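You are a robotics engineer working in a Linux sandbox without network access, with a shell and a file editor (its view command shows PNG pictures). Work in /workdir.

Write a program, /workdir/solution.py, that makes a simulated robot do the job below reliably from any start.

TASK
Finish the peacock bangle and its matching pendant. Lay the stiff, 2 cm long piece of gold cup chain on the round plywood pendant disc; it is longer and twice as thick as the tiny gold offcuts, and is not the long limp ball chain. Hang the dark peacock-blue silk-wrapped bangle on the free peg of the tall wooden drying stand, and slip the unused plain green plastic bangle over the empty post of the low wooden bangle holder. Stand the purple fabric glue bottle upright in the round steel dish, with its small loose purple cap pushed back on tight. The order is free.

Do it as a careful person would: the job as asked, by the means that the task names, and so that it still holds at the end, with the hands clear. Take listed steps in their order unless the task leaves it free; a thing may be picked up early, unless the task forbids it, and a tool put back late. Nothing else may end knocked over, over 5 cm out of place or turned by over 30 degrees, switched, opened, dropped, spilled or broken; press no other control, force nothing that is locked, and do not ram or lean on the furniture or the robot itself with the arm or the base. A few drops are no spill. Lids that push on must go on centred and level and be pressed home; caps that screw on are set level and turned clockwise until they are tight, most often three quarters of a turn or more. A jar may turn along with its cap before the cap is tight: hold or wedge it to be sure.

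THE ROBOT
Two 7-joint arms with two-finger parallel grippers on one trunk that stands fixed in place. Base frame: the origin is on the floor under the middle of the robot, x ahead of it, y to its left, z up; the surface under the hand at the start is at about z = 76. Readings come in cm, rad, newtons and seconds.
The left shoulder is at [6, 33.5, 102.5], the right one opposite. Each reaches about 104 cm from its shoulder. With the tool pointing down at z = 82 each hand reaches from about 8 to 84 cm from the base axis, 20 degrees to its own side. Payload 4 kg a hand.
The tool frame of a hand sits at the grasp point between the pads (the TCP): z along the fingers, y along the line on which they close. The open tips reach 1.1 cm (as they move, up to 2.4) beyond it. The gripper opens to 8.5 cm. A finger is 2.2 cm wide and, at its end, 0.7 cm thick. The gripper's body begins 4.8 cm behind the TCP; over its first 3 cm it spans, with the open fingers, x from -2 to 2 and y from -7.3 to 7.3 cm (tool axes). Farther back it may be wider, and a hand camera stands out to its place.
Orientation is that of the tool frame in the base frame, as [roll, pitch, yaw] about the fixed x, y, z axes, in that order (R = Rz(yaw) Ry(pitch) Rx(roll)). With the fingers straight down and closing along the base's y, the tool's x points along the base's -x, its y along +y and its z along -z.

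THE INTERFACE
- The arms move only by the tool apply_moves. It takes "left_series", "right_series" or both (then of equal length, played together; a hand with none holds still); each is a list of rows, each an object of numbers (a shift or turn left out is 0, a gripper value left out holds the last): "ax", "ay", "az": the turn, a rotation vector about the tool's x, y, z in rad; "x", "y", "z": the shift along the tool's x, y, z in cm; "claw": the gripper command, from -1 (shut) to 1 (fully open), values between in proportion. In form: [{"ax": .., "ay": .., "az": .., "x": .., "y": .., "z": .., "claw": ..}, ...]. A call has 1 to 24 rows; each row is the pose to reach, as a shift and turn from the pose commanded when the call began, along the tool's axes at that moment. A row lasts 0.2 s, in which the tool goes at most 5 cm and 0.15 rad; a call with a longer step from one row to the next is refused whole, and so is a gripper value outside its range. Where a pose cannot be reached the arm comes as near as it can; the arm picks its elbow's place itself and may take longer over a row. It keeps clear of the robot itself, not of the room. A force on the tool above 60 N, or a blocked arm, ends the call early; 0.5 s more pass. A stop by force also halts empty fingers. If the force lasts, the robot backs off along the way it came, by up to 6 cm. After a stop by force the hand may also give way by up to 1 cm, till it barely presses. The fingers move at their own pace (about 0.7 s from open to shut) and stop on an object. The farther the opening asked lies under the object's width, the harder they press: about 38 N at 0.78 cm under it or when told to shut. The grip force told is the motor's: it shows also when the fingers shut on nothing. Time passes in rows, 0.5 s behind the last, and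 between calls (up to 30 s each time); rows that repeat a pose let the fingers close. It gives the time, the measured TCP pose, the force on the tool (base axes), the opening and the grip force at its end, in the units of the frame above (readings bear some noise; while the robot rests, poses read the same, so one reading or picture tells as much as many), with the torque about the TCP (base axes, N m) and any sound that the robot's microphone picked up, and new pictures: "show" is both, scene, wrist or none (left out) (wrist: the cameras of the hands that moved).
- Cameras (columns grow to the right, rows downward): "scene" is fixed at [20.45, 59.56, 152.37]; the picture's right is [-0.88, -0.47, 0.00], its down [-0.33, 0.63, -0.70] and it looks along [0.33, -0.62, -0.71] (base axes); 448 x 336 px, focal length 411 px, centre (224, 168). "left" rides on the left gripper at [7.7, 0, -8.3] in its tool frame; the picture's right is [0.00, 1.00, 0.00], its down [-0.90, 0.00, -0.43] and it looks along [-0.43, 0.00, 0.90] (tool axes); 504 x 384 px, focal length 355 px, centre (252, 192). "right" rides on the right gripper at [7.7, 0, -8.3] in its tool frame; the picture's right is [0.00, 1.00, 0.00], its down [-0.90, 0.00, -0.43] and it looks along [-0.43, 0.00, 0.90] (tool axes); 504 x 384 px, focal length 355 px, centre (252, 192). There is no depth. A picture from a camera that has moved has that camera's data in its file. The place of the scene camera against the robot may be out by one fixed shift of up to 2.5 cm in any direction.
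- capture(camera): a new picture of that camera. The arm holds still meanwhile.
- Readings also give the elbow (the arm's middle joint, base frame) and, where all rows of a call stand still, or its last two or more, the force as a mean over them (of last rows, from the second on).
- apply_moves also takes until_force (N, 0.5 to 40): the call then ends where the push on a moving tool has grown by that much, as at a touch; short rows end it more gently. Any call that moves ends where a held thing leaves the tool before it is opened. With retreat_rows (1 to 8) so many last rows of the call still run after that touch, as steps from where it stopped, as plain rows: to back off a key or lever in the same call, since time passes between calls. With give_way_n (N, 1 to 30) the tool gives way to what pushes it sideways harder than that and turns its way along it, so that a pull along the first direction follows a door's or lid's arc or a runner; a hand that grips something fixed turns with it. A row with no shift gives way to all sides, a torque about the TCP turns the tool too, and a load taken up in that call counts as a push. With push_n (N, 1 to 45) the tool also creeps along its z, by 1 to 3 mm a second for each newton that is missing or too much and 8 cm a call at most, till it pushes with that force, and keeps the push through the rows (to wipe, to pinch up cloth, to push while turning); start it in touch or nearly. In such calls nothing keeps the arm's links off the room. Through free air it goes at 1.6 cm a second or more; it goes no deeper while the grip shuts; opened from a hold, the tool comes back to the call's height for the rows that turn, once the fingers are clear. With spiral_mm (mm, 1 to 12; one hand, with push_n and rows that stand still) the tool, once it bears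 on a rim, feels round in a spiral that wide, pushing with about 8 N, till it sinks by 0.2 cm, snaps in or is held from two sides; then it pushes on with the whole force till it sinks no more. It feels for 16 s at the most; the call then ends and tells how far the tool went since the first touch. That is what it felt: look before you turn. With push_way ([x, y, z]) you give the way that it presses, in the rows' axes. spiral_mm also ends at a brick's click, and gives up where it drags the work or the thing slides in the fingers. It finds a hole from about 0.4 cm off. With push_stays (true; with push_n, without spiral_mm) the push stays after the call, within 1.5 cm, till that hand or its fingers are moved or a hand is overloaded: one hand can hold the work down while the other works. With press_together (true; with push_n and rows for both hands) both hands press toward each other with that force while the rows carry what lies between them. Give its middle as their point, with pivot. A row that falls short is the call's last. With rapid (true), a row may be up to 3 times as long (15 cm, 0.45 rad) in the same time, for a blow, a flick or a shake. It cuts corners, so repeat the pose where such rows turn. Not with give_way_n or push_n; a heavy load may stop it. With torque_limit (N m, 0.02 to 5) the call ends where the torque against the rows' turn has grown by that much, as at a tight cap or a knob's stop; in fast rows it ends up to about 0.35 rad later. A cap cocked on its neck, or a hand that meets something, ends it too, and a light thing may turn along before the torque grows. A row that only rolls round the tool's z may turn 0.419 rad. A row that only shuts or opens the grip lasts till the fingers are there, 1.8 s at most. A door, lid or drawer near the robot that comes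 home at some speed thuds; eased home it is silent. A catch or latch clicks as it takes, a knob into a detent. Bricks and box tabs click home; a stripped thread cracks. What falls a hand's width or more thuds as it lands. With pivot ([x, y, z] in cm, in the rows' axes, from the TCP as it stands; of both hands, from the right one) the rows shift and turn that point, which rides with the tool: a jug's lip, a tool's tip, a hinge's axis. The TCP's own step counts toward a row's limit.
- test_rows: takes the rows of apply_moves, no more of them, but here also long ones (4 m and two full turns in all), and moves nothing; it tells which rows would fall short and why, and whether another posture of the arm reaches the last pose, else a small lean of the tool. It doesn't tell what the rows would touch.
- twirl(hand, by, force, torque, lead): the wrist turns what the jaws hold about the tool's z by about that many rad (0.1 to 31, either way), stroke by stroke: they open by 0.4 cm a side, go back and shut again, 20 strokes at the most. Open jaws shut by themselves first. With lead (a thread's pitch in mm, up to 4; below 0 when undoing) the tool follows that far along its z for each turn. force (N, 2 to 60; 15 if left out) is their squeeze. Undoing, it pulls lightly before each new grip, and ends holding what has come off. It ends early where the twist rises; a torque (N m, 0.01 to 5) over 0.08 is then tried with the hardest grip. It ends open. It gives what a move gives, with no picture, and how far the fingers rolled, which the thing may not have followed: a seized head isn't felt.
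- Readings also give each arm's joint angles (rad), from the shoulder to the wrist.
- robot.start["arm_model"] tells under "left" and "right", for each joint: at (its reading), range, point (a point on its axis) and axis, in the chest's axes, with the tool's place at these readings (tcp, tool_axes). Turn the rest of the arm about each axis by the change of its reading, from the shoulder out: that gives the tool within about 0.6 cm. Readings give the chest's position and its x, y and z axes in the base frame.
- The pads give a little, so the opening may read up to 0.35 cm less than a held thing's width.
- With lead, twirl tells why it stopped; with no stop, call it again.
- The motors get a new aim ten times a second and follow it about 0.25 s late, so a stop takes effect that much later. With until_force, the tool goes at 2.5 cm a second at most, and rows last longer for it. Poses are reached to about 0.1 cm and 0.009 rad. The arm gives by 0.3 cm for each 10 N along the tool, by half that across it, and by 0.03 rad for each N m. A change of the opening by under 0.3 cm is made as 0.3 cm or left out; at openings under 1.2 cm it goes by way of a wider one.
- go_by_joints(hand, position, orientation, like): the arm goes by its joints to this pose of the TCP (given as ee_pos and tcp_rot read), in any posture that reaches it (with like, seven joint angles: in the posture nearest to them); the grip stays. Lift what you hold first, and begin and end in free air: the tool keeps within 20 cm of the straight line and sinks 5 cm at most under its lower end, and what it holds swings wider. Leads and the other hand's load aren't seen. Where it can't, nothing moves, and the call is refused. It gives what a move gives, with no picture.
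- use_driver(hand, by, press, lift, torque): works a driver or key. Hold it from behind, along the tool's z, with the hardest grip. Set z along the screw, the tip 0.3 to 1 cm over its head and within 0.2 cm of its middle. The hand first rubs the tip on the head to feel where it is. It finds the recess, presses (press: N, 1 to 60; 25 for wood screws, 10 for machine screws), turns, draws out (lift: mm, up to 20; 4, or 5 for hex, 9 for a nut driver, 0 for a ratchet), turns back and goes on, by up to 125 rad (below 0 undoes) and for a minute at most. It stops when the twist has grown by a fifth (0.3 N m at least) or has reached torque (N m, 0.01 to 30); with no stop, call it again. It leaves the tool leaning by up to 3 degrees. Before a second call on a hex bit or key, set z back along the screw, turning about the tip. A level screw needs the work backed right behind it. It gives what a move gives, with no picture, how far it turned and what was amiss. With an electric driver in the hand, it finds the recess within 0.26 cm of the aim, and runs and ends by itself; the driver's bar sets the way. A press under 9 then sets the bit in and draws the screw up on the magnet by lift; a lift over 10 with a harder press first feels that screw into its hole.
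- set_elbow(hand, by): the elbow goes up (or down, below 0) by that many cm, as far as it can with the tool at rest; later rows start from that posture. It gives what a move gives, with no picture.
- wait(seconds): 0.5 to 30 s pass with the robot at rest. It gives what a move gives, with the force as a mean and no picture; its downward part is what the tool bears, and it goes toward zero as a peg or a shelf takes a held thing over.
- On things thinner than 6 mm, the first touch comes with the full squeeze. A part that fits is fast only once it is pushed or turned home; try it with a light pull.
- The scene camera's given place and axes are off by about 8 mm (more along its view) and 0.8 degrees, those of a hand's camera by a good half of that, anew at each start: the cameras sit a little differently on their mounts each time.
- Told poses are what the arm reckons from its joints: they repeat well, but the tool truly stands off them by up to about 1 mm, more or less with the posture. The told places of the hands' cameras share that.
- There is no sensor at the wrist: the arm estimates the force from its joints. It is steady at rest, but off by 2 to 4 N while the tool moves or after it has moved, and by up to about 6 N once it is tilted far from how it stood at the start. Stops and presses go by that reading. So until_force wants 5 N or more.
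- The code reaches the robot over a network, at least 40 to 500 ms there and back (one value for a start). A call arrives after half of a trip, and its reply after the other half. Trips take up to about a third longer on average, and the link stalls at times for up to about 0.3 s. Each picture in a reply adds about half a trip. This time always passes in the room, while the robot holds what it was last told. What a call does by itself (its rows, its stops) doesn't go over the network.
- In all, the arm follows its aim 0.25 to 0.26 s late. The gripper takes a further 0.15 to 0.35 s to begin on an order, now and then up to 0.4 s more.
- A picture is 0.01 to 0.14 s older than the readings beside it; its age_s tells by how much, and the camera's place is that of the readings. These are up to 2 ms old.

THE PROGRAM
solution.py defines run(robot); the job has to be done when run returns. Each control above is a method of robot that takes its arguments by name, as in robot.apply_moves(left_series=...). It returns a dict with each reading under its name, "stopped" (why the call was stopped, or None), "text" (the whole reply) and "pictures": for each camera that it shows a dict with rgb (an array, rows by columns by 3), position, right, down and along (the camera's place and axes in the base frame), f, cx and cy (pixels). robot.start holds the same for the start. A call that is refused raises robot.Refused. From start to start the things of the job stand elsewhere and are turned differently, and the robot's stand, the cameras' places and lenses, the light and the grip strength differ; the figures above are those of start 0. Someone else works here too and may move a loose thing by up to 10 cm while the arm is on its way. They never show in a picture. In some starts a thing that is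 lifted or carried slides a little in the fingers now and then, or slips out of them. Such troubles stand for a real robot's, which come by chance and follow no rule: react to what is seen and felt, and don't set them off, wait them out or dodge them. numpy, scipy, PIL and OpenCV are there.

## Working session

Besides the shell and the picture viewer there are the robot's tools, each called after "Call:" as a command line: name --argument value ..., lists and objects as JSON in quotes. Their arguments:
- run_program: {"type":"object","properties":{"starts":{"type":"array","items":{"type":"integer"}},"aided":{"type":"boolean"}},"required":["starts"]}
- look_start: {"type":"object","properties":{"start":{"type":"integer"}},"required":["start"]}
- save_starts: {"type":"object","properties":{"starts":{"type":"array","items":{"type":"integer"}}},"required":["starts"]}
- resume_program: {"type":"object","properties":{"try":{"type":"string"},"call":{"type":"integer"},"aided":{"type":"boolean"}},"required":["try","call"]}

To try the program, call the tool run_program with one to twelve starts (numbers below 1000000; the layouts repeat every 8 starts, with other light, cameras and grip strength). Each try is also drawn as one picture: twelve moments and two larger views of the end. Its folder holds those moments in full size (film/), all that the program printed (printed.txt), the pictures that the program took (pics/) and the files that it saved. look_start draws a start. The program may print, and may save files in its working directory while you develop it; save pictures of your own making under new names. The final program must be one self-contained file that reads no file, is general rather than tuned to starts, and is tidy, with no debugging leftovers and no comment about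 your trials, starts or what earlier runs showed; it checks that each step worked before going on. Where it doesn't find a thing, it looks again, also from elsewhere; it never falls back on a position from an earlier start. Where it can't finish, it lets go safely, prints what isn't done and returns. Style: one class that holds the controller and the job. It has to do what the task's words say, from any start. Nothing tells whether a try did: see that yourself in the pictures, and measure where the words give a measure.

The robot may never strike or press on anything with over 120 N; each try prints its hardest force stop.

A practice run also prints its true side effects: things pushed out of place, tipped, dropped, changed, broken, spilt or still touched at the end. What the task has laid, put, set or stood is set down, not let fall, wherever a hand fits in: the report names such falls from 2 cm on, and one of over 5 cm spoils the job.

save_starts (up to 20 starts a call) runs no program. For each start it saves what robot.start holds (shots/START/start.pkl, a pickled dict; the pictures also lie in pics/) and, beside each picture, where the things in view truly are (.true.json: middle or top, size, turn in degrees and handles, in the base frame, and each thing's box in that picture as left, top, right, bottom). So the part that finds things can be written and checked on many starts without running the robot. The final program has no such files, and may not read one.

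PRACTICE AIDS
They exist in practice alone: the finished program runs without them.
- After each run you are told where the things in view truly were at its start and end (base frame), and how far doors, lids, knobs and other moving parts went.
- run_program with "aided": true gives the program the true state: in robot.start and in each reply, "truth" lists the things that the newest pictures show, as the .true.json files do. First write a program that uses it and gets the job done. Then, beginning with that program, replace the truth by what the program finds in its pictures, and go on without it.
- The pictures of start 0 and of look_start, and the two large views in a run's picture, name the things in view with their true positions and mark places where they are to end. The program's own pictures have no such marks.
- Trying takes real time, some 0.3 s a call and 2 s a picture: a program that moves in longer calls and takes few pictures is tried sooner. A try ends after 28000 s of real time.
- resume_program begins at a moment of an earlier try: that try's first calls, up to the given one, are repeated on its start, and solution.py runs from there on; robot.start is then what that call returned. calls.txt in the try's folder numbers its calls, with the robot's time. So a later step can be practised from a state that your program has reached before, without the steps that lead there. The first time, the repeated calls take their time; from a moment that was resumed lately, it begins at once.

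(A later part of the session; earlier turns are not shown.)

```bash
cd /workdir; ls; wc -l src/*.py; cat src/1_head.py
```

```text
__pycache__
build.sh
exp
pics
runs
shots
solution.py
src
start0
tools
view
  356 src/1_head.py
   84 src/2_core.py
  333 src/3_vision.py
  207 src/4_plan.py
  161 src/5_move.py
  373 src/6_job.py
   90 src/dev.py
   20 src/resume.py
 1624 total
"""Finish the peacock bangle and its pendant with a two-armed robot.

The hand cameras survey the table and are calibrated on its grain. Each thing is a set of convex
parts whose outline is fitted to colour cues in several pictures. Grips and placings are chosen
by the room that they leave to hand and arm. Every pick and every placing is checked by eye just
before and just after it, and a step that did not work is planned anew from what is seen.

Lengths are in cm. A pose is a 4 x 4 matrix in the base frame.
"""
import itertools
from operator import itemgetter
from types import SimpleNamespace as Record

import cv2
import numpy as np
from scipy.ndimage import (binary_dilation, binary_erosion, map_coordinates, maximum_filter1d,
                           median_filter)
from scipy.optimize import least_squares, minimize
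from scipy.spatial import ConvexHull
from scipy.spatial.transform import Rotation

HANDS = ('left', 'right')
OTHER = {'left': 'right', 'right': 'left'}
SIDE = {'left': 1, 'right': -1}
AHEAD, LEFT, UP = np.eye(3)
DEGREE = np.pi / 180

TABLE_HEIGHT = 76.0                                          # refined by the calibration
WORK_AREA = ((20, 116), (-62, 62))

# What goes where, in the order of work.
DESTINATIONS = {'bottle': 'dish', 'cap': 'bottle', 'green': 'holder', 'peacock': 'stand',
                'chain': 'disc'}
BANGLES = ('green', 'peacock')
WATCHED = ('bottle', 'cap')                                  # the free hand watches these being put
EXPOSED = ('peacock', 'bottle')                              # later steps could knock these down

STAND_OFF = 9.0                                              # a straight approach or retreat
CARRY_HEIGHT = 3.0                                           # of a load's underside over the table
CREEP = np.array([0.92, 0.6, 0.28, -0.04, -0.36])            # openings past a width, to shut softly
TOUCH = 40.0                                                 # the planning cost of a collision

# Errors that a fit allows for: shifts along x, y, z and turns about them.
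RESTING = (0.5, 0.5, 0, 0, 0, 0.15)
LOOSE = (0.8, 0.8, 0.8, 0.25, 0.25, 0.25)
SLID = (0.4, 0.03, 0.4, 0, 0, 0)
SLID_AND_TURNED = (0.4, 0.03, 0.4, 0, 0.15, 0)

# Camera places (x, y, z) and tool headings and tilts of the left hand's survey; the right mirrors.
SURVEY = ((52, 32, 124, 15, 20), (50, 10, 122, -55, 20), (66, 2, 120, -35, 30),
          (84, 6, 118, -15, 40), (88, 26, 120, 5, 38), (74, 22, 120, 35, 32),
          (64, 20, 114, 55, 30), (48, 30, 116, -5, 45))

# How each thing is taken and put.
#   contact: where the pads meet its axis; sink: how far their lowest corner goes below that;
#   floor: how high they stay above its underside; angles: between fingers and axis, best first;
#   width, opening, squeeze: its width, and the openings asked before and while it is held;
#   nods: the tilts at which it may be let go, as it rights itself from them;
#   run_up: the straight last stretch of a placing; play: the error that may be taken out unseen;
#   limits: how far it may end from its goal across and along that stretch, and in degrees.
HANDLING = {
    'bottle': Record(contact=7.2, sink=1.3, floor=0.5, angles=(57, 50, 64, 72, 82),
                     width=3.8, opening=6.0, squeeze=0, nods=(0,),
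                     run_up=4.5, play=1.0, limits=(1.6, 0.7, 7)),
    'cap': Record(contact=1.7, sink=0.8, floor=0.2, angles=(55, 47, 63, 75, 90, 105),
                  width=1.2, opening=2.5, squeeze=0, nods=(0,),
                  run_up=4.1, play=0.15, limits=(0.5, 0.9, 15)),
    'green': Record(contact=0, sink=0.3, floor=0.35, angles=(27, 35, 43, 50),
                    width=6.8, opening=8.3, squeeze=0, nods=(0, -6, 6, -12, 12),
                    run_up=10.0, play=1.5, limits=(2.3, 1.0, 25)),
    'peacock': Record(contact=0, sink=0.3, floor=0.35, angles=(50, 43, 56, 35),
                      width=6.9, opening=8.5, squeeze=4.8, nods=(0, -10, 10, -20, 20),
                      run_up=7.5, play=1.5, limits=(1.7, 3.2, 40)),
    'chain': Record(contact=0.2, sink=0, floor=0.4, angles=(0, 8, 16, 24, 32),
                    width=0.37, opening=1.6, squeeze=0, nods=(0,),
                    run_up=3.5, play=1.5, limits=(1.8, 0.7, 20)),
}


# ---------------------------------------------------------------------------------- geometry

def frame(axes=np.eye(3), place=(0, 0, 0)):
    pose = np.eye(4)
    pose[:3, :3], pose[:3, 3] = axes, place
    return pose


def turn(vector):
    return cv2.Rodrigues(np.array(vector, float))[0]


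def turn_vector(axes):
    return Rotation.from_matrix(axes).as_rotvec()


def swing(source, target):
    """The rotation vector that takes one unit vector to another by the shortest way."""
    normal = np.cross(source, target)
    sine = np.linalg.norm(normal)
    return normal * np.arctan2(sine, source @ target) / max(sine, 1e-9)


def wrapped(angle):
    return (angle + np.pi) % (2 * np.pi) - np.pi


def carried(pose, points):
    return np.asarray(points) @ pose[:3, :3].T + pose[:3, 3]


def shifted(pose, by):
    return frame(pose[:3, :3], pose[:3, 3] + by)


def apart(first, second):
    """The distance and the angle between two poses."""
    return (np.linalg.norm(first[:3, 3] - second[:3, 3]),
            np.linalg.norm(turn_vector(first[:3, :3].T @ second[:3, :3])))


def between(start, end, stride=3.5):
    """Poses on the straight way from one pose to another, each within one row of the last."""
    distance, angle = apart(start, end)
    count = int(max(distance / stride, angle / 0.12)) + 1
    vector = turn_vector(start[:3, :3].T @ end[:3, :3])
    return [frame(start[:3, :3] @ turn(vector * share),
                  start[:3, 3] + (end[:3, 3] - start[:3, 3]) * share)
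            for share in np.arange(1, count + 1) / count]


def along(stations, stride=3.5):
    """Poses on the straight ways from each station to the next."""
    return [pose for leg in zip(stations, stations[1:]) for pose in between(*leg, stride)]


def drawn_back(tool, by):
    return shifted(tool, -by * tool[:3, 2])


def leaning(heading, tilt, flipped=False):
    """Tool axes with the fingers leaning from straight down towards a heading.

    The camera is on the upper side of the hand, or on the lower side when flipped.
    """
    down = np.diag([-1, 1, -1] if flipped else [1, -1, -1])
    return turn(UP * heading) @ turn(-LEFT * tilt) @ down


def from_segment(points, start, end):
    """The distances of points from a line segment."""
    line = end - start
    share = np.clip((points - start) @ line / (line @ line), 0, 1)
    return np.linalg.norm(points - start - share[:, None] * line, axis=1)


def ramp(values, low, high):
    return np.clip((values - low) / (high - low), 0, 1)


def paint(canvas, pixels, value):
    """Fill the convex hull of some pixel positions."""
    hull = cv2.convexHull(np.round(np.clip(pixels, -5e3, 5e3) * 16).astype(np.int32))
    cv2.fillConvexPoly(canvas, hull, value, cv2.LINE_8, 4)


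# ------------------------------------------------------------------------------------ shapes

def block(x, y, z):
    return np.array(list(itertools.product(x, y, z)), float)


def revolved(sections, angles=np.arange(20) * np.pi / 10):
    """Corners of (radius, height) sections turned about z."""
    return np.array([[r * np.cos(a), r * np.sin(a), z] for r, z in sections for a in angles])


def hollow(sections, count=20):
    """A ring with this cross-section, as convex pieces."""
    return [revolved(sections, np.array([i, i + 1]) * 2 * np.pi / count) for i in range(count)]


def rod(radius, start, end):
    start, end = np.array(start, float), np.array(end, float)
    length = np.linalg.norm(end - start)
    pose = frame(turn(swing(UP, (end - start) / length)), start)
    return carried(pose, revolved([(radius, 0), (radius, length)]))


def skin(parts, spacing=0.4):
    """Points that cover the surfaces of convex parts."""
    points = []
    for corners in parts:
        for a, b, c in corners[ConvexHull(corners).simplices]:
            steps = int(max(map(np.linalg.norm, (a - b, b - c, c - a))) / spacing) + 1
            i, j = np.tril_indices(steps + 1)
            points.append(a + np.outer(i / steps, b - a) + np.outer(j / steps, c - b))
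    points = np.concatenate(points)
    return points[np.unique(np.round(points / spacing), axis=0, return_index=True)[1]]


def thing(title, parts, rests, level, round_when_upright=True, solid=None, aloof=1, vague=()):
    """Describe a thing.

    parts: (colour cue, corners) of its convex parts; the first cue is its main colour.
    rests: (axes, height of its origin) for each way in which it may lie, the safest first.
    level: the height in its own frame at which its main colour is looked for.
    solid: its parts as an obstacle, if they differ from those that are seen.
    aloof: how much its main colour just beside its outline counts against a match.
    vague: colours that shade or lettering give its main colour; they count neither way.
    """
    corners = np.concatenate([part for _, part in parts])
    low, high = corners.min(axis=0), corners.max(axis=0)
    return Record(title=title, parts=parts, rests=rests, level=level, corners=corners,
                  colours=list(dict.fromkeys(colour for colour, _ in parts)), least_match=0.4,
                  middle=(low + high) / 2, size=np.linalg.norm(high - low),
                  round_when_upright=round_when_upright, aloof=aloof, vague=vague,
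                  points=skin(solid or [part for _, part in parts]))


UPRIGHT, LYING, MIRRORED = np.eye(3), turn(LEFT * np.pi / 2), np.diag([1, -1, 1])
PEG_TIP, PEG_RADIUS = np.array([-5.5, -5.5, 16.2]), 0.5      # the free peg runs along +x
POST_FOOT, POST_HEIGHT = np.array([-4.6, 0, 1.4]), 7.7       # the empty post
DISH_FLOOR, DISC_TOP, CAP_SEAT, NOZZLE_TIP = 0.7, 0.3, 12.1, 14.6
BANGLE_BORE = 3.1
BANGLE = hollow([(BANGLE_BORE, -0.58), (BANGLE_BORE, 0.58), (3.45, 0.35), (3.45, -0.35)])

THINGS = {
    'bottle': thing(
        'glue bottle',
        [('purple', revolved([(1.9, 0), (1.9, 9.9)])),
         ('white', revolved([(1.9, 9.9), (1.7, 10.4), (1.15, 10.8)])),
         ('white', revolved([(1.15, 10.8), (1.15, CAP_SEAT)])),
         ('white', revolved([(0.48, CAP_SEAT), (0.13, NOZZLE_TIP)]))],
        [(LYING, 1.9), (UPRIGHT, 0), (turn(LEFT * 65 * DEGREE), 2.4)], 5,
        vague=('black', 'white')),
    'cap': thing(
        'glue cap', [('purple', revolved([(0.7, 0), (0.45, 3)]))],
        [(turn(LEFT * 95 * DEGREE), 0.7), (UPRIGHT, 0)], 1.5, vague=('black',)),
    'green': thing(
        'green bangle', [('green', part) for part in BANGLE], [(UPRIGHT, 0.6), (UPRIGHT, 2)], 0),
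    'peacock': thing(
        'peacock bangle', [('peacock', part) for part in BANGLE], [(UPRIGHT, 0.6), (UPRIGHT, 2)], 0,
        vague=('grey',)),
    'stand': thing(
        'drying stand',
        [('wood', block((-6, 6), (-10, 10), (0, 1.4))),
         ('wood', block((3.5, 5.5), (-1.25, 1.25), (1.4, 15))),
         ('wood', block((3.5, 5.5), (-7.5, 7.5), (15, 17.5))),
         ('wood', rod(PEG_RADIUS, PEG_TIP, PEG_TIP + 9 * AHEAD)),
         ('wood', rod(PEG_RADIUS, (-5.5, 5.5, 16.2), (3.5, 5.5, 16.2))),
         ('thing', rod(3.6, (-3.4, 5.5, 13.7), (2.6, 5.5, 13.7)))],
        [(UPRIGHT, 0), (MIRRORED, 0)], 1.4, round_when_upright=False),
    'holder': thing(
        'bangle holder',
        [('wood', block((-9.5, 9.5), (-5, 5), (0, 1.4))),
         ('wood', rod(0.9, POST_FOOT, POST_FOOT + POST_HEIGHT * UP)),
         ('wood', rod(0.9, (4.6, 0, 7.5), (4.6, 0, 9.1))),
         ('thing', rod(3.4, (4.6, 0, 1.4), (4.6, 0, 7.5)))],
        [(UPRIGHT, 0)], 1.4, round_when_upright=False),
    'dish': thing(
        'steel dish', [('thing', revolved([(3.2, 1), (4.75, 3.1)]))], [(UPRIGHT, 0)], 3.1,
        solid=hollow([(2.6, DISH_FLOOR), (3.4, 0), (4.6, 3.1), (4.75, 3.1)])),
    'disc': thing(
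        'pendant disc', [('wood', revolved([(3, 0), (3, DISC_TOP)]))], [(UPRIGHT, 0)], DISC_TOP),
    'chain': thing(
        'cup chain', [('gold', block((-1, 1), (-0.19, 0.19), (0, 0.35)))],
        [(UPRIGHT, 0), (UPRIGHT, DISC_TOP)], 0.2, round_when_upright=False, aloof=3),
}


# -------------------------------------------------------------------------------------- hand

CAMERA_PLACE = np.array([7.7, 0, -8.3])                      # in the tool frame
PAD_HALF_WIDTH, FULL_OPENING, LINK_RADIUS = 1.1, 8.5, 4.8


def tip_reach(opening):
    """How far the finger tips stand beyond the tool's centre; their links swing on an arc."""
    return np.sqrt(5.75 ** 2 - (opening / 2 - 0.55) ** 2) - 3.3


def hand_boxes(opening, load=None):
    """The hand and its load as rounded boxes in the tool frame, and the room each should keep."""
    tip, half = tip_reach(opening), opening / 2
    finger = [((-1.1, 1.1), (half, half + 0.65), (tip - 3.75, tip), 0, 0.5),
              ((-0.8, 0.8), (half + 0.65, half + 1.25), (tip - 4.5, tip - 0.5), 0, 0.5),
              ((-1.5, 1.5), (half, half + 3), (tip - 6.2, tip - 3.75), 0, 1.2),
              ((-2, 2), (0.8 * half, 5.6 + 0.2 * opening), (-9.8, tip - 6), 0, 1.5)]
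    body = [((-2, 2), (-2.5, 2.5), (-10, -4.8), 0, 1.5),
            ((-5.4, -3), (-2, 2), (-12, -8.2), 0, 2),
            ((4, 10), (-1.3, 1.3), (-11.7, -8.3), 0, 2),
            ((3.5, 8), (-4.6, 4.6), (-16.4, -14.2), 0, 2.5),
            ((0, 0), (0, 0), (-25, -11), 3.9, 2.5),
            ((0, 0), (0, 0), (-31, -28), 5.5, 3)]
    mirror = [(x, (-y[1], -y[0]), z, radius, room) for x, y, z, radius, room in finger]
    boxes = finger + mirror + body
    if load is not None:
        boxes.append((*zip(load.min(axis=0), load.max(axis=0)), 0, 0.9))
    limits = np.array([box[:3] for box in boxes], float)
    return Record(middle=limits.mean(axis=2), half=np.ptp(limits, axis=2) / 2,
                  radius=np.array([box[3] for box in boxes]),
                  room=np.array([box[4] for box in boxes]))


def hand_parts(opening, margin):
    """The corners of the hand's boxes, grown by a margin."""
    boxes = hand_boxes(opening)
    halves = boxes.half + boxes.radius[:, None] + margin
    return boxes.middle[:, None] + halves[:, None] * block((-1, 1), (-1, 1), (-1, 1))


# ------------------------------------------------------------------------------------ colour

TABLE_COLOUR = np.array([0.66, 1, 0.92])


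def white_balance(pictures):
    """Channel gains that bring the green table top to its reference colour."""
    pixels = np.concatenate([cv2.blur(rgb, (5, 5))[::6, ::6].reshape(-1, 3) for rgb in pictures])
    pixels = pixels + 1.0
    red, green = pixels[:, 0], pixels[:, 1]
    table = pixels[(green > 1.12 * red) & (green > 40) & (green < 130)]
    return TABLE_COLOUR / np.median(table / table[:, 1:2], axis=0) if len(table) else np.ones(3)


def colour_cues(rgb, gains):
    """For each colour, how much every pixel looks like it (0 to 1); 'thing' is all but table."""
    gains = gains.astype(np.float32)
    image = cv2.GaussianBlur(rgb.astype(np.float32), (0, 0), 0.7) * gains
    logs = np.log(image + 6)
    red, blue = logs[..., 0] - logs[..., 1], logs[..., 2] - logs[..., 1]
    yellow = np.log((image[..., 0] + 20) / (image[..., 2] + 20))
    spot = cv2.getStructuringElement(cv2.MORPH_ELLIPSE, (17, 17))
    thin_yellow = cv2.morphologyEx(yellow, cv2.MORPH_TOPHAT, spot)
    thin_dark = cv2.morphologyEx(np.log(image[..., 2] + 20), cv2.MORPH_BLACKHAT, spot)
    gold_on_table = ramp(thin_yellow, 0.15, 0.7) * ramp(yellow, -0.1, 0.15)
    gold_on_wood = (ramp(thin_yellow, 0.08, 0.25) * ramp(thin_dark, 0.15, 0.4)
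                    * ramp(yellow - thin_yellow, 0, 0.1))
    purple = ramp(blue, 0.2, 0.45) * ramp(red, -0.1, 0.05) * ramp(blue - red, -0.1, 0.1)
    teal = ramp(red, -0.55, -0.75) * ramp(blue, -0.2, -0.1)
    slate = ramp(blue, 0.02, 0.09) * ramp(red, -0.05, -0.15)
    bright, light = image.min(axis=2), cv2.blur(image.max(axis=2), (3, 3))
    warm = ramp(red, -0.28, -0.16)
    return {
        'purple': cv2.morphologyEx(purple, cv2.MORPH_CLOSE, np.ones((7, 7))),
        'green': ramp(red, -0.5, -0.75) * ramp(blue, -0.18, -0.32),
        'peacock': np.maximum(teal, slate) * ramp(blue, 0.4, 0.3),
        'gold': np.maximum(gold_on_table, gold_on_wood),
        'white': warm * ramp(bright, 35, 65) * ramp(abs(blue + 0.03), 0.27, 0.17),
        'black': ramp(light, 38, 24) * ramp(red, -0.2, -0.1),
        'grey': ramp(light, 75, 55) * ramp(abs(red + 0.07), 0.27, 0.17),
        'wood': warm * np.maximum(ramp(blue, -0.08, -0.18), ramp(bright, 170, 200)),
        'thing': np.maximum.reduce([warm, ramp(blue, 0.08, 0.2), ramp(blue, -0.25, -0.35),
                                    ramp(red, -0.65, -0.85)]),
    }
```

```bash
cd /workdir; cat src/2_core.py; cat src/4_plan.py
```

```text
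class Setback(Exception):
    """A step did not work out and has to be planned anew."""


class BangleJob:
    """The controller and the job."""

    def __init__(self, robot):
        self.robot = robot
        self.state = dict(robot.start)
        self.random = np.random.default_rng(0)
        self.table, self.table_edge = TABLE_HEIGHT, WORK_AREA[0][0]
        self.mounts = {hand: np.eye(4) for hand in HANDS}    # corrections of the told cameras
        self.gains = {hand: np.ones(3) for hand in HANDS}
        self.arms = {hand: self.measure_arm(robot.start['arm_model'][hand]) for hand in HANDS}
        self.clutter = np.empty((0, 3))                      # points on all that is not the job's
        self.places = {}                                     # poses of the things that lie free
        self.threads = np.empty((0, 3))                      # where they lie on the green bangle
        self.snags = 0                                       # how often one came up with it
        self.held = None                                     # name, hand and pose in the tool
        self.last_seen = {}                                  # where things were before they went
        self.way_out = None                                  # hand and stations to back off along
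        self.capped = False                                  # the cap has been heard to snap on
        self.surveys = 0
        self.false_leads = []                                # names and places that led to nothing
        self.failed = []                                     # plans whose grasp did not work

    # -------------------------------------------------------------------------------- readings

    def call(self, control, **arguments):
        reply = getattr(self.robot, control)(**arguments)
        self.state.update(reply)
        if self.held and self.held.name == 'cap' and 'snap' in reply['text']:
            self.capped = True
        return reply

    def tool(self, hand):
        axes = Rotation.from_euler('xyz', self.state[hand + '_tcp_rot']).as_matrix()
        return frame(axes, self.state[hand + '_ee_pos'])

    def opening(self, hand):
        return float(np.clip(self.state[hand + '_opening'], 0, FULL_OPENING))

    def load(self, hand):
        """The corners of what a hand holds, in its tool frame, or None."""
        if self.held and self.held.hand == hand:
            return carried(self.held.grip, THINGS[self.held.name].corners)
        return None

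    def feels_held(self):
        hand = self.held.hand
        return self.opening(hand) > 0.2 and self.state[hand + '_grasp_force'] > 1

    def known(self):
        """The poses of all things whose place is known, the held one included."""
        if not self.held:
            return dict(self.places)
        return {**self.places, self.held.name: self.tool(self.held.hand) @ self.held.grip}

    def known_parts(self, but=None):
        return [carried(pose, corners) for name, pose in self.known().items() if name != but
                for _, corners in THINGS[name].parts]

    def measure_arm(self, model):
        """An arm's shoulder, the lengths of its links, and points on its upper arm when parked."""
        shoulder, elbow, wrist, tool = \
            np.array(model['point'][1::2] + [model['tcp']]) + self.state['chest position']
        upper = np.linalg.norm(elbow - shoulder)
        return Record(shoulder=shoulder, upper=upper, fore=np.linalg.norm(wrist - elbow),
                      hand=np.linalg.norm(tool - wrist),
                      parked=skin([rod(LINK_RADIUS + 4, shoulder, shoulder + upper * UP)], 2.5))

    def arm_parts(self, hand, margin):
        """An arm as it stands, as short convex parts."""
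        tool, arm = self.tool(hand), self.arms[hand]
        parts = list(carried(tool, hand_parts(self.opening(hand), margin)))
        joints = [tool[:3, 3] - arm.hand * tool[:3, 2], self.state[hand + '_elbow'],
                  arm.shoulder, arm.shoulder - 28 * UP]
        for start, end in zip(joints, joints[1:]):
            stations = np.linspace(start, end, 9)
            parts += [rod(LINK_RADIUS + 1 + margin, a, b) for a, b in zip(stations, stations[1:])]
        return parts

    # -------------------------------------------------------------------------------- planning

    def posture(self, hand, tool):
        """The arm for a tool pose with its elbow at the highest, and how near its limits it is."""
        arm = self.arms[hand]
        wrist = tool[:3, 3] - arm.hand * tool[:3, 2]
        span = wrist - arm.shoulder
        stretch = np.linalg.norm(span)
        length = np.clip(stretch, 15, arm.upper + arm.fore - 0.01)
        lift = np.arccos((arm.upper ** 2 + length ** 2 - arm.fore ** 2) / (2 * arm.upper * length))
        bend = np.arccos((length ** 2 - arm.upper ** 2 - arm.fore ** 2) / (2 * arm.upper * arm.fore))
        azimuth, pitch = np.arctan2(span[1], span[0]), np.arccos(span[2] / stretch) - lift
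        upper_arm = turn(UP * azimuth) @ turn(LEFT * pitch)
        rest = (upper_arm @ turn(LEFT * bend)).T @ tool[:3, :3] * [-1, -1, 1]
        fifth = wrapped(2 * np.arctan2(rest[1, 2], rest[0, 2])) / 2
        sixth = np.arctan2(rest[0, 2] * np.cos(fifth) + rest[1, 2] * np.sin(fifth), rest[2, 2])
        twist = np.arctan2(rest[1, 0] - rest[0, 1], rest[0, 0] + rest[1, 1])
        seventh = wrapped(twist - fifth)
        nearness = ramp(np.array([stretch, stretch, abs(sixth), max(abs(twist), abs(seventh))]),
                        np.array([68, 31, 1.7, 2.4]), np.array([72.9, 26, 1.98, 2.9]))
        strain = 2 * nearness @ nearness + 0.06 * twist ** 2 + 0.3 * abs(np.sin(fifth) * sixth)
        side = SIDE[hand]                                    # the right arm is a mirror image
        return Record(joints=[-side * azimuth, pitch, 0, bend, side * fifth, sixth, side * seventh],
                      twist=twist, azimuth=azimuth, span=span, stretch=stretch, wrist=wrist,
                      elbow=arm.shoulder + arm.upper * upper_arm[:, 2],
                      strain=strain if nearness.max() < 1 else np.inf)

    def obstacles(self, but=None, arm=None):
        """Points on all that lies on the table, and on an arm if one is named."""
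        clouds = [carried(pose, THINGS[name].points)
                  for name, pose in self.places.items() if name != but]
        if arm:
            clouds.append(skin(self.arm_parts(arm, 2), 2.5))
            if self.held and self.held.hand == arm:
                clouds.append(carried(self.known()[self.held.name], THINGS[self.held.name].points))
        return np.concatenate([self.clutter] + clouds)

    def crowding(self, hand, tool, boxes, points, extra=0.0):
        """The cost of how near hand and arm come to obstacles and table; TOUCH or more if they hit."""
        room = boxes.room + extra
        local = (points - tool[:3, 3]) @ tool[:3, :3]
        bulk = boxes.half + (boxes.radius + room)[:, None]
        local = local[((local > (boxes.middle - bulk).min(axis=0))
                       & (local < (boxes.middle + bulk).max(axis=0))).all(axis=1)]
        beyond = np.maximum(abs(local[:, None] - boxes.middle) - boxes.half, 0)
        gaps = np.sqrt((beyond ** 2).sum(axis=2).min(axis=0, initial=1e4))
        heights = tool[2, 3] + boxes.middle @ tool[2, :3] - boxes.half @ abs(tool[2, :3])
        finger_tips = boxes.room < 1                         # these may go down to the table
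        gaps = np.minimum(gaps, np.where(finger_tips, 100, heights - self.table)) - boxes.radius
        posture = self.posture(hand, tool)
        high = points[points[:, 2] > min(posture.wrist[2], posture.elbow[2]) - 10]
        links = [from_segment(high, posture.elbow, end).min(initial=100) - LINK_RADIUS
                 for end in (posture.wrist, self.arms[hand].shoulder)]
        gaps, room = np.append(gaps, links), np.append(room, [3 + extra] * 2)
        short = np.clip(1 - gaps / room, 0, 1)
        return 2 * short @ short + np.where(room - extra < 1, TOUCH / 5, TOUCH) @ (gaps < 0.05)

    def cheapest(self, hand, options, trouble):
        """The best of some (cost, tool pose) options, counting strain and a further trouble."""
        best = Record(cost=TOUCH, tool=None)
        rated = [(cost + self.posture(hand, tool).strain, tool) for cost, tool in options]
        for cost, tool in sorted(rated, key=itemgetter(0)):
            if cost >= best.cost:
                break
            cost += trouble(tool)
            if cost < best.cost:
                best = Record(cost=cost, tool=tool)
        return best

    def grasps(self, name, angle, flipped):
        """Tool poses all round a thing's axis that put the pads on it."""
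        pose, rule = self.places[name], HANDLING[name]
        axes = pose[:3, :3]
        if name in BANGLES and axes[2, 2] < 0:
            axes = axes * [1, -1, -1]
        if name != 'chain':
            axes = axes @ turn(UP * np.arctan2(axes[2, 1], axes[2, 0] + 1e-9))
        underside = carried(pose, THINGS[name].corners)[:, 2].min()
        for spin in np.arange(24) * np.pi / 12:
            tool = axes @ leaning(spin, angle * DEGREE, flipped)
            askew = abs(np.sin(spin)) if name == 'chain' else 0     # it turns into line when gripped
            if tool[2, 2] > -0.1 or abs(tool[2, 1]) > 0.2 or askew > 0.6:
                continue
            corner = carried(pose, rule.contact * UP) - rule.sink * UP
            corner[2] = max(corner[2], underside + rule.floor + abs(tool[2, 1]) * rule.opening / 2)
            to_tip = PAD_HALF_WIDTH * np.clip(tool[2, 0] / 0.5, -1, 1) * tool[:, 0]
            place = corner + to_tip - tip_reach(rule.squeeze or rule.width) * tool[:, 2]
            place[2] += PAD_HALF_WIDTH * abs(tool[2, 0]) - to_tip[2]
            cost = 10 * askew ** 2 + 10 * abs(tool[2, 1])
            if name == 'green' and len(self.threads):        # these are tipped off under the hand
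                side = self.threads.mean(axis=0) - pose[:3, 3]
                cost += 3 * (np.linalg.norm(side[:2]) + side @ axes @ turn(UP * spin)[:, 0])
            yield cost, frame(tool, place)

    def grip_of(self, name, tool):
        """A thing's pose in a tool that closes on it: centred, and square to the pads."""
        pose = np.linalg.inv(tool) @ self.places[name]
        axis = pose[:3, 2] * [1, 0, 1] / np.hypot(pose[0, 2], pose[2, 2])
        if name in BANGLES and axis[2] > 0:
            axis = -axis
        return frame(np.column_stack([np.cross(LEFT, axis), LEFT, axis]), pose[:3, 3] * [1, 0, 1])

    def goal(self, name):
        """Where a thing is to end, its axis there, its way in and the stations on that way."""
        pose, run_up = self.places[DESTINATIONS[name]], HANDLING[name].run_up
        if name == 'peacock':
            hanging = PEG_TIP + 4 * AHEAD - (BANGLE_BORE - PEG_RADIUS - 0.2) * UP
            return Record(place=carried(pose, hanging), axis=-pose[:3, 0], way=pose[:3, 0],
                          stations=[1.6 * UP - run_up * pose[:3, 0], 1.6 * UP])
        place = {'bottle': DISH_FLOOR * UP, 'cap': CAP_SEAT * UP, 'green': POST_FOOT + 0.6 * UP,
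                 'chain': DISC_TOP * UP}[name]
        return Record(place=carried(pose, place), axis=pose[:3, 2], way=-pose[:3, 2],
                      stations=[run_up * pose[:3, 2], pose[:3, 2]])

    def free_spot(self, name):
        """A goal on the bare table where both hands reach it; what lies there points at the robot."""
        points = self.obstacles(but=name)[:, :2]
        spots = block(np.arange(48, 72, 2), np.arange(-14, 15, 2), [self.table])
        room = np.array([np.linalg.norm(points - spot[:2], axis=1).min() for spot in spots])
        spot = spots[np.argmax(np.minimum(room, 10) - 0.1 * np.hypot(*(spots[:, :2] - [58, 0]).T))]
        rest, lift = THINGS[name].rests[0]
        axis = rest[:, 2] * [-1, -1, 1]
        return Record(place=spot + lift * UP - axis * [1, 1, 0] * THINGS[name].middle[2],
                      axis=axis, way=-UP, stations=[CARRY_HEIGHT * UP, UP])

    def settled(self, name):
        """The pose to which a thing sinks and rights itself when it is let go at its goal."""
        goal, pose = self.goal(name), self.places[name]
        axis = goal.axis * np.sign(goal.axis @ pose[:3, 2])
        return frame(turn(swing(pose[:3, 2], axis)) @ pose[:3, :3], [*pose[:2, 3], goal.place[2]])

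    def at_goal(self, name):
        known = self.known()
        if name not in known or DESTINATIONS[name] not in known:
            return False
        goal, pose = self.goal(name), known[name]
        offset, alike = pose[:3, 3] - goal.place, pose[:3, 2] @ goal.axis
        errors = (np.linalg.norm(np.cross(offset, goal.way)), abs(offset @ goal.way),
                  np.arccos(np.clip(abs(alike) if name in BANGLES else alike, -1, 1)) / DEGREE)
        return all(np.less(errors, HANDLING[name].limits))

    def best_placing(self, name, hand, grip, goal, points, like=None):
        """The tool pose that puts a held thing at a goal, turned about its axis as suits best."""
        boxes, options = hand_boxes(HANDLING[name].opening), []
        points = np.concatenate([points, self.arms[OTHER[hand]].parked])
        for nod, spin in itertools.product(HANDLING[name].nods, np.arange(24) * np.pi / 12):
            axes = turn(swing(UP, goal.axis)) @ turn(UP * spin) @ turn(LEFT * nod * DEGREE)
            tool = frame(axes, goal.place) @ np.linalg.inv(grip)
            change = 0 if like is None else 2 * min(apart(like, tool)[1], 0.6)
            options.append((abs(nod) / 40 + 4 * abs(tool[2, 1]) + change, tool))

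        def trouble(tool):
            stations = [shifted(tool, by) for by in goal.stations] + [drawn_back(tool, STAND_OFF)]
            return (self.crowding(hand, tool, boxes, points)
                    + max(self.crowding(hand, pose, boxes, points)
                          + self.posture(hand, pose).strain / 2 for pose in stations))

        return self.cheapest(hand, options, trouble)

    def plan(self, name, goal):
        """The hand and the grasp with which a thing is best taken to a goal, or None."""
        rule, plans = HANDLING[name], []
        everything, others = self.obstacles(), self.obstacles(but=name)
        wide, shut = hand_boxes(rule.opening), hand_boxes(rule.width)
        for hand, (rank, angle), flipped in itertools.product(HANDS, enumerate(rule.angles),
                                                              (False, True)):
            def trouble(tool):
                hover = drawn_back(tool, STAND_OFF)
                return (max(self.crowding(hand, tool, wide, everything),
                            self.crowding(hand, tool, shut, others),
                            self.crowding(hand, drawn_back(tool, 3), wide, everything),
                            self.crowding(hand, hover, wide, everything))
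                        + self.posture(hand, hover).strain / 2)

            doubts = [(cost + self.doubt(hand, tool), tool)
                      for cost, tool in self.grasps(name, angle, flipped)]
            grasp = self.cheapest(hand, doubts, trouble)
            if grasp.tool is not None:
                placing = self.best_placing(name, hand, self.grip_of(name, grasp.tool), goal, others)
                plans.append(Record(hand=hand, grasp=grasp.tool,
                                    cost=grasp.cost + placing.cost + 0.3 * rank ** 1.5))
        best = min(plans, key=lambda plan: plan.cost, default=None)
        return best if best and best.cost < TOUCH else None

    def doubt(self, hand, tool):
        """A cost for a grasp much like one that has failed."""
        return 2 * sum(failed.hand == hand and (np.array(apart(failed.grasp, tool)) < (2, 0.4)).all()
                       for failed in self.failed)

    def vantage(self, hand, target, distance, wishes):
        """A tool pose whose camera has a clear sight of a point, near one of some directions."""
        points, boxes, options = self.obstacles(arm=OTHER[hand]), hand_boxes(FULL_OPENING), []
        for heading, slope, farther, flipped in itertools.product(
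                np.arange(24) * np.pi / 12, (20, 35, 50, 70, 90), (1, 1.3, 1.7), (False, True)):
            sight = leaning(heading, (90 - slope) * DEGREE)[:, 2]
            axes = leaning(heading, (90 - slope + (-20 if flipped else 20)) * DEGREE, flipped)
            eye = target - distance * farther * sight
            options.append((6 * (1 - max(np.dot(wishes, sight))) + 2 * farther + 0.3 * flipped,
                            frame(axes, eye - axes @ CAMERA_PLACE)))
        beside = points[np.linalg.norm(points - target, axis=1) > 7]

        def trouble(tool):
            gap = from_segment(beside, carried(tool, CAMERA_PLACE), target).min(initial=100)
            return self.crowding(hand, tool, boxes, points, 2) + 4 * ramp(gap, 3, 1)

        return self.cheapest(hand, options, trouble).tool
```

```bash
cd /workdir; cat src/5_move.py
```

```text
    # ---------------------------------------------------------------------------------- moving

    def rows(self, hand, poses):
        """Poses as rows from where the tool is; a turn goes on smoothly past half a circle."""
        from_tool, rows, last = np.linalg.inv(self.tool(hand)), [], np.zeros(3)
        for step in from_tool @ np.array(poses):
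            vector = turn_vector(step[:3, :3])
            if np.linalg.norm(vector - last) > np.pi:
                vector *= 1 - 2 * np.pi / np.linalg.norm(vector)
            last = vector
            rows.append(dict(zip(('x', 'y', 'z', 'ax', 'ay', 'az'),
                                 map(float, [*step[:3, 3], *vector]))))
        return rows

    def follow(self, hand, stations, stride=3.5, **options):
        """Move straight from station to station. Returns why it stopped, or None."""
        poses = along([self.tool(hand)] + stations, stride)
        for first in range(0, len(poses), 21):
            batch = poses[first:first + 21]
            lead = between(self.tool(hand), batch[0], 4.5)
            if len(lead) > 2:
                raise Setback('the arm did not follow')
            batch = lead + batch[1:] + batch[-1:] * (2 if first + 21 >= len(poses) else 0)
            reply = self.call('apply_moves', **{hand + '_series': self.rows(hand, batch)}, **options)
            if self.load(hand) is not None and not self.feels_held():
                raise Setback('it slipped out of the fingers')
            if reply['stopped']:
                return reply['stopped']
        return None

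    def move(self, hand, stations, **options):
        """Move where nothing is to be touched, and make sure of arriving."""
        stopped = self.follow(hand, stations, **options)
        if stopped:
            raise Setback(f'the {hand} hand was stopped: {stopped}')
        distance, angle = apart(self.tool(hand), stations[-1])
        if distance > 1 or angle > 0.08:
            raise Setback(f'the {hand} hand fell short')

    def feel(self, hand, tool, force=5, stride=0.3):
        """Go towards a pose until something is touched. Returns how far short of it that was."""
        self.follow(hand, [tool], stride, until_force=force)
        return apart(self.tool(hand), tool)[0]

    def set_opening(self, hand, *openings):
        rows = [{'claw': float(2 * opening / FULL_OPENING - 1)} for opening in openings]
        self.call('apply_moves', **{hand + '_series': rows})

    def within_reach(self, hand, tool, most=71.5):
        posture = self.posture(hand, tool)
        return shifted(tool, posture.span * (np.clip(posture.stretch, 26, most) / posture.stretch - 1))

    def crossing(self, hand, goal, level):
        """Poses at one height from over the tool to over a goal, rolling as the wrist allows."""
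        ends = self.tool(hand), goal
        here, there = (self.posture(hand, pose) for pose in ends)
        swings = np.array([swing(-UP, pose[:3, 2]) for pose in ends])
        spins = [np.arctan2(*(turn(-vector) @ pose[:3, 0])[1::-1])
                 for vector, pose in zip(swings, ends)]
        joints = self.state[hand + '_joint angles']
        roll = there.azimuth - here.azimuth - there.twist + SIDE[hand] * (joints[4] + joints[6])
        roll += wrapped(spins[1] - spins[0] - roll)
        shift, lean = goal[:3, 3] - ends[0][:3, 3], swings[1] - swings[0]
        count = int(max(np.hypot(*shift[:2]) / 3, (abs(roll) + np.linalg.norm(lean)) / 0.115)) + 2
        most = max(71.5, here.stretch, there.stretch)
        return [self.within_reach(hand, frame(
            turn(swings[0] + share * lean) @ leaning(spins[0] + share * roll, 0),
            [*(ends[0][:2, 3] + share * shift[:2]), level]), most)
            for share in np.linspace(0, 1, count)]

    def lowered(self, hand, across, bends, boxes, points):
        """A crossing bent sideways, and taken down until the load just clears what lies there."""
        side = np.cross(UP, across[-1][:3, 3] - across[0][:3, 3])
        load, poses = self.load(hand), []
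        for phase, high in zip(np.linspace(0, np.pi, len(across)), across):
            pose = shifted(high, side * (np.sin([phase, 2 * phase]) @ bends))
            pose[2, 3] += self.table + CARRY_HEIGHT - carried(pose, load)[:, 2].min()
            for rise in (0.5, 0.5, 1, 1, 1.5, 1.5, 2, 2, 2, 2, 3, 3):
                if self.crowding(hand, pose, boxes, points, 1.2) < 0.2:
                    break
                pose[2, 3] = min(pose[2, 3] + rise, high[2, 3])
            poses.append(pose)
        for pose, level in zip(poses, maximum_filter1d([pose[2, 3] for pose in poses], 3)):
            pose[2, 3] = level
        return poses

    def risk(self, hand, route, goal, boxes, points):
        """The cost of a route: how near it comes to things, and how far its load could fall."""
        start, load, across = self.tool(hand), self.load(hand), route[:1] + along(route)
        upright = between(start, route[0])[1:] + between(route[-1], goal)[:-1]
        extra = 2 if load is None else 1.2                   # a load is moved more slowly
        cost = max(self.crowding(hand, pose, boxes, points, extra) for pose in across)
        cost += TOUCH * any(self.crowding(hand, pose, boxes, points) >= TOUCH for pose in upright)
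        cost += 3 * any(np.isinf(self.posture(hand, pose).strain) for pose in across)
        if load is not None:
            corners = np.array([carried(pose, load) for pose in along([start, *route, goal], 1)])
            middles, fall = corners.mean(axis=1), corners[1:, :, 2].min(axis=1) - self.table
            harm = 0.1 + ramp(fall, 3.5, 5) + 3 * ramp(middles[1:, 0] - self.table_edge, 3, 0)
            cost += 0.04 * harm @ np.linalg.norm(np.diff(middles, axis=0), axis=1)
        return cost

    def routes(self, hand, goal):
        """Free routes from over the tool to over a goal, the best first.

        An empty hand crosses at one height. A load is kept just over the table wherever it can be.
        """
        points = self.obstacles(arm=OTHER[hand])
        boxes = hand_boxes(self.opening(hand), self.load(hand))

        def rated(route, more=0.0):
            return more + self.risk(hand, route, goal, boxes, points), route

        level = []
        for rise in range(0, 31, 3):
            height = max(self.tool(hand)[2, 3], goal[2, 3]) + rise
            level.append(rated(self.crossing(hand, goal, height), 0.02 * rise))
            if level[-1][0] < 0.1:
                break
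        routes = [min(level, key=itemgetter(0))]
        if self.load(hand) is not None:
            routes += [rated(self.lowered(hand, routes[0][1], bends, boxes, points))
                       for bends in itertools.product(np.arange(-3, 4) * 0.12, (0, -0.1, 0.1))]
        return [route for cost, route in sorted(routes, key=itemgetter(0)) if cost < TOUCH]

    def can_follow(self, hand, poses):
        samples = [poses[i] for i in sorted({*np.linspace(0, len(poses) - 1, 24).astype(int)})]
        verdict = self.call('test_rows', **{hand + '_series': self.rows(hand, samples)})
        return 'fall short' not in verdict['text']

    def travel(self, hand, goal):
        """Take the tool to a pose by a free route, or high up by the joints if the arm cannot."""
        routes = self.routes(hand, goal)
        if not routes:
            raise Setback(f'the {hand} hand has no free way')
        route = next((route for route in routes if self.can_follow(hand, route + [goal])), None)
        if route:
            self.move(hand, route, stride=3.5 if self.load(hand) is None else 2)
        else:
            level = max(self.table + 36, *(route[0][2, 3] for route in routes))
            first, *_, last = self.crossing(hand, goal, level)
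            self.follow(hand, [first])
            self.call('go_by_joints', hand=hand, position=last[:3, 3].tolist(),
                      orientation=Rotation.from_matrix(last[:3, :3]).as_euler('xyz').tolist(),
                      like=[float(angle) for angle in self.posture(hand, last).joints])
        self.raise_elbow(hand)
        if apart(self.tool(hand), goal)[0] > 0.3:
            self.move(hand, [goal])

    def raise_elbow(self, hand):
        """Bring an elbow that has sagged back to where the plans assume it."""
        sag = self.posture(hand, self.tool(hand)).elbow[2] - self.state[hand + '_elbow'][2]
        if sag > 3:
            self.call('set_elbow', hand=hand, by=float(sag))

    def park(self, hand):
        """Take a hand out to its side, high above the table."""
        pose = frame(leaning(SIDE[hand] * 30 * DEGREE, 20 * DEGREE),
                     [42, SIDE[hand] * 56, self.table + 36])
        if apart(self.tool(hand), pose)[0] > 2:
            self.travel(hand, pose)
```

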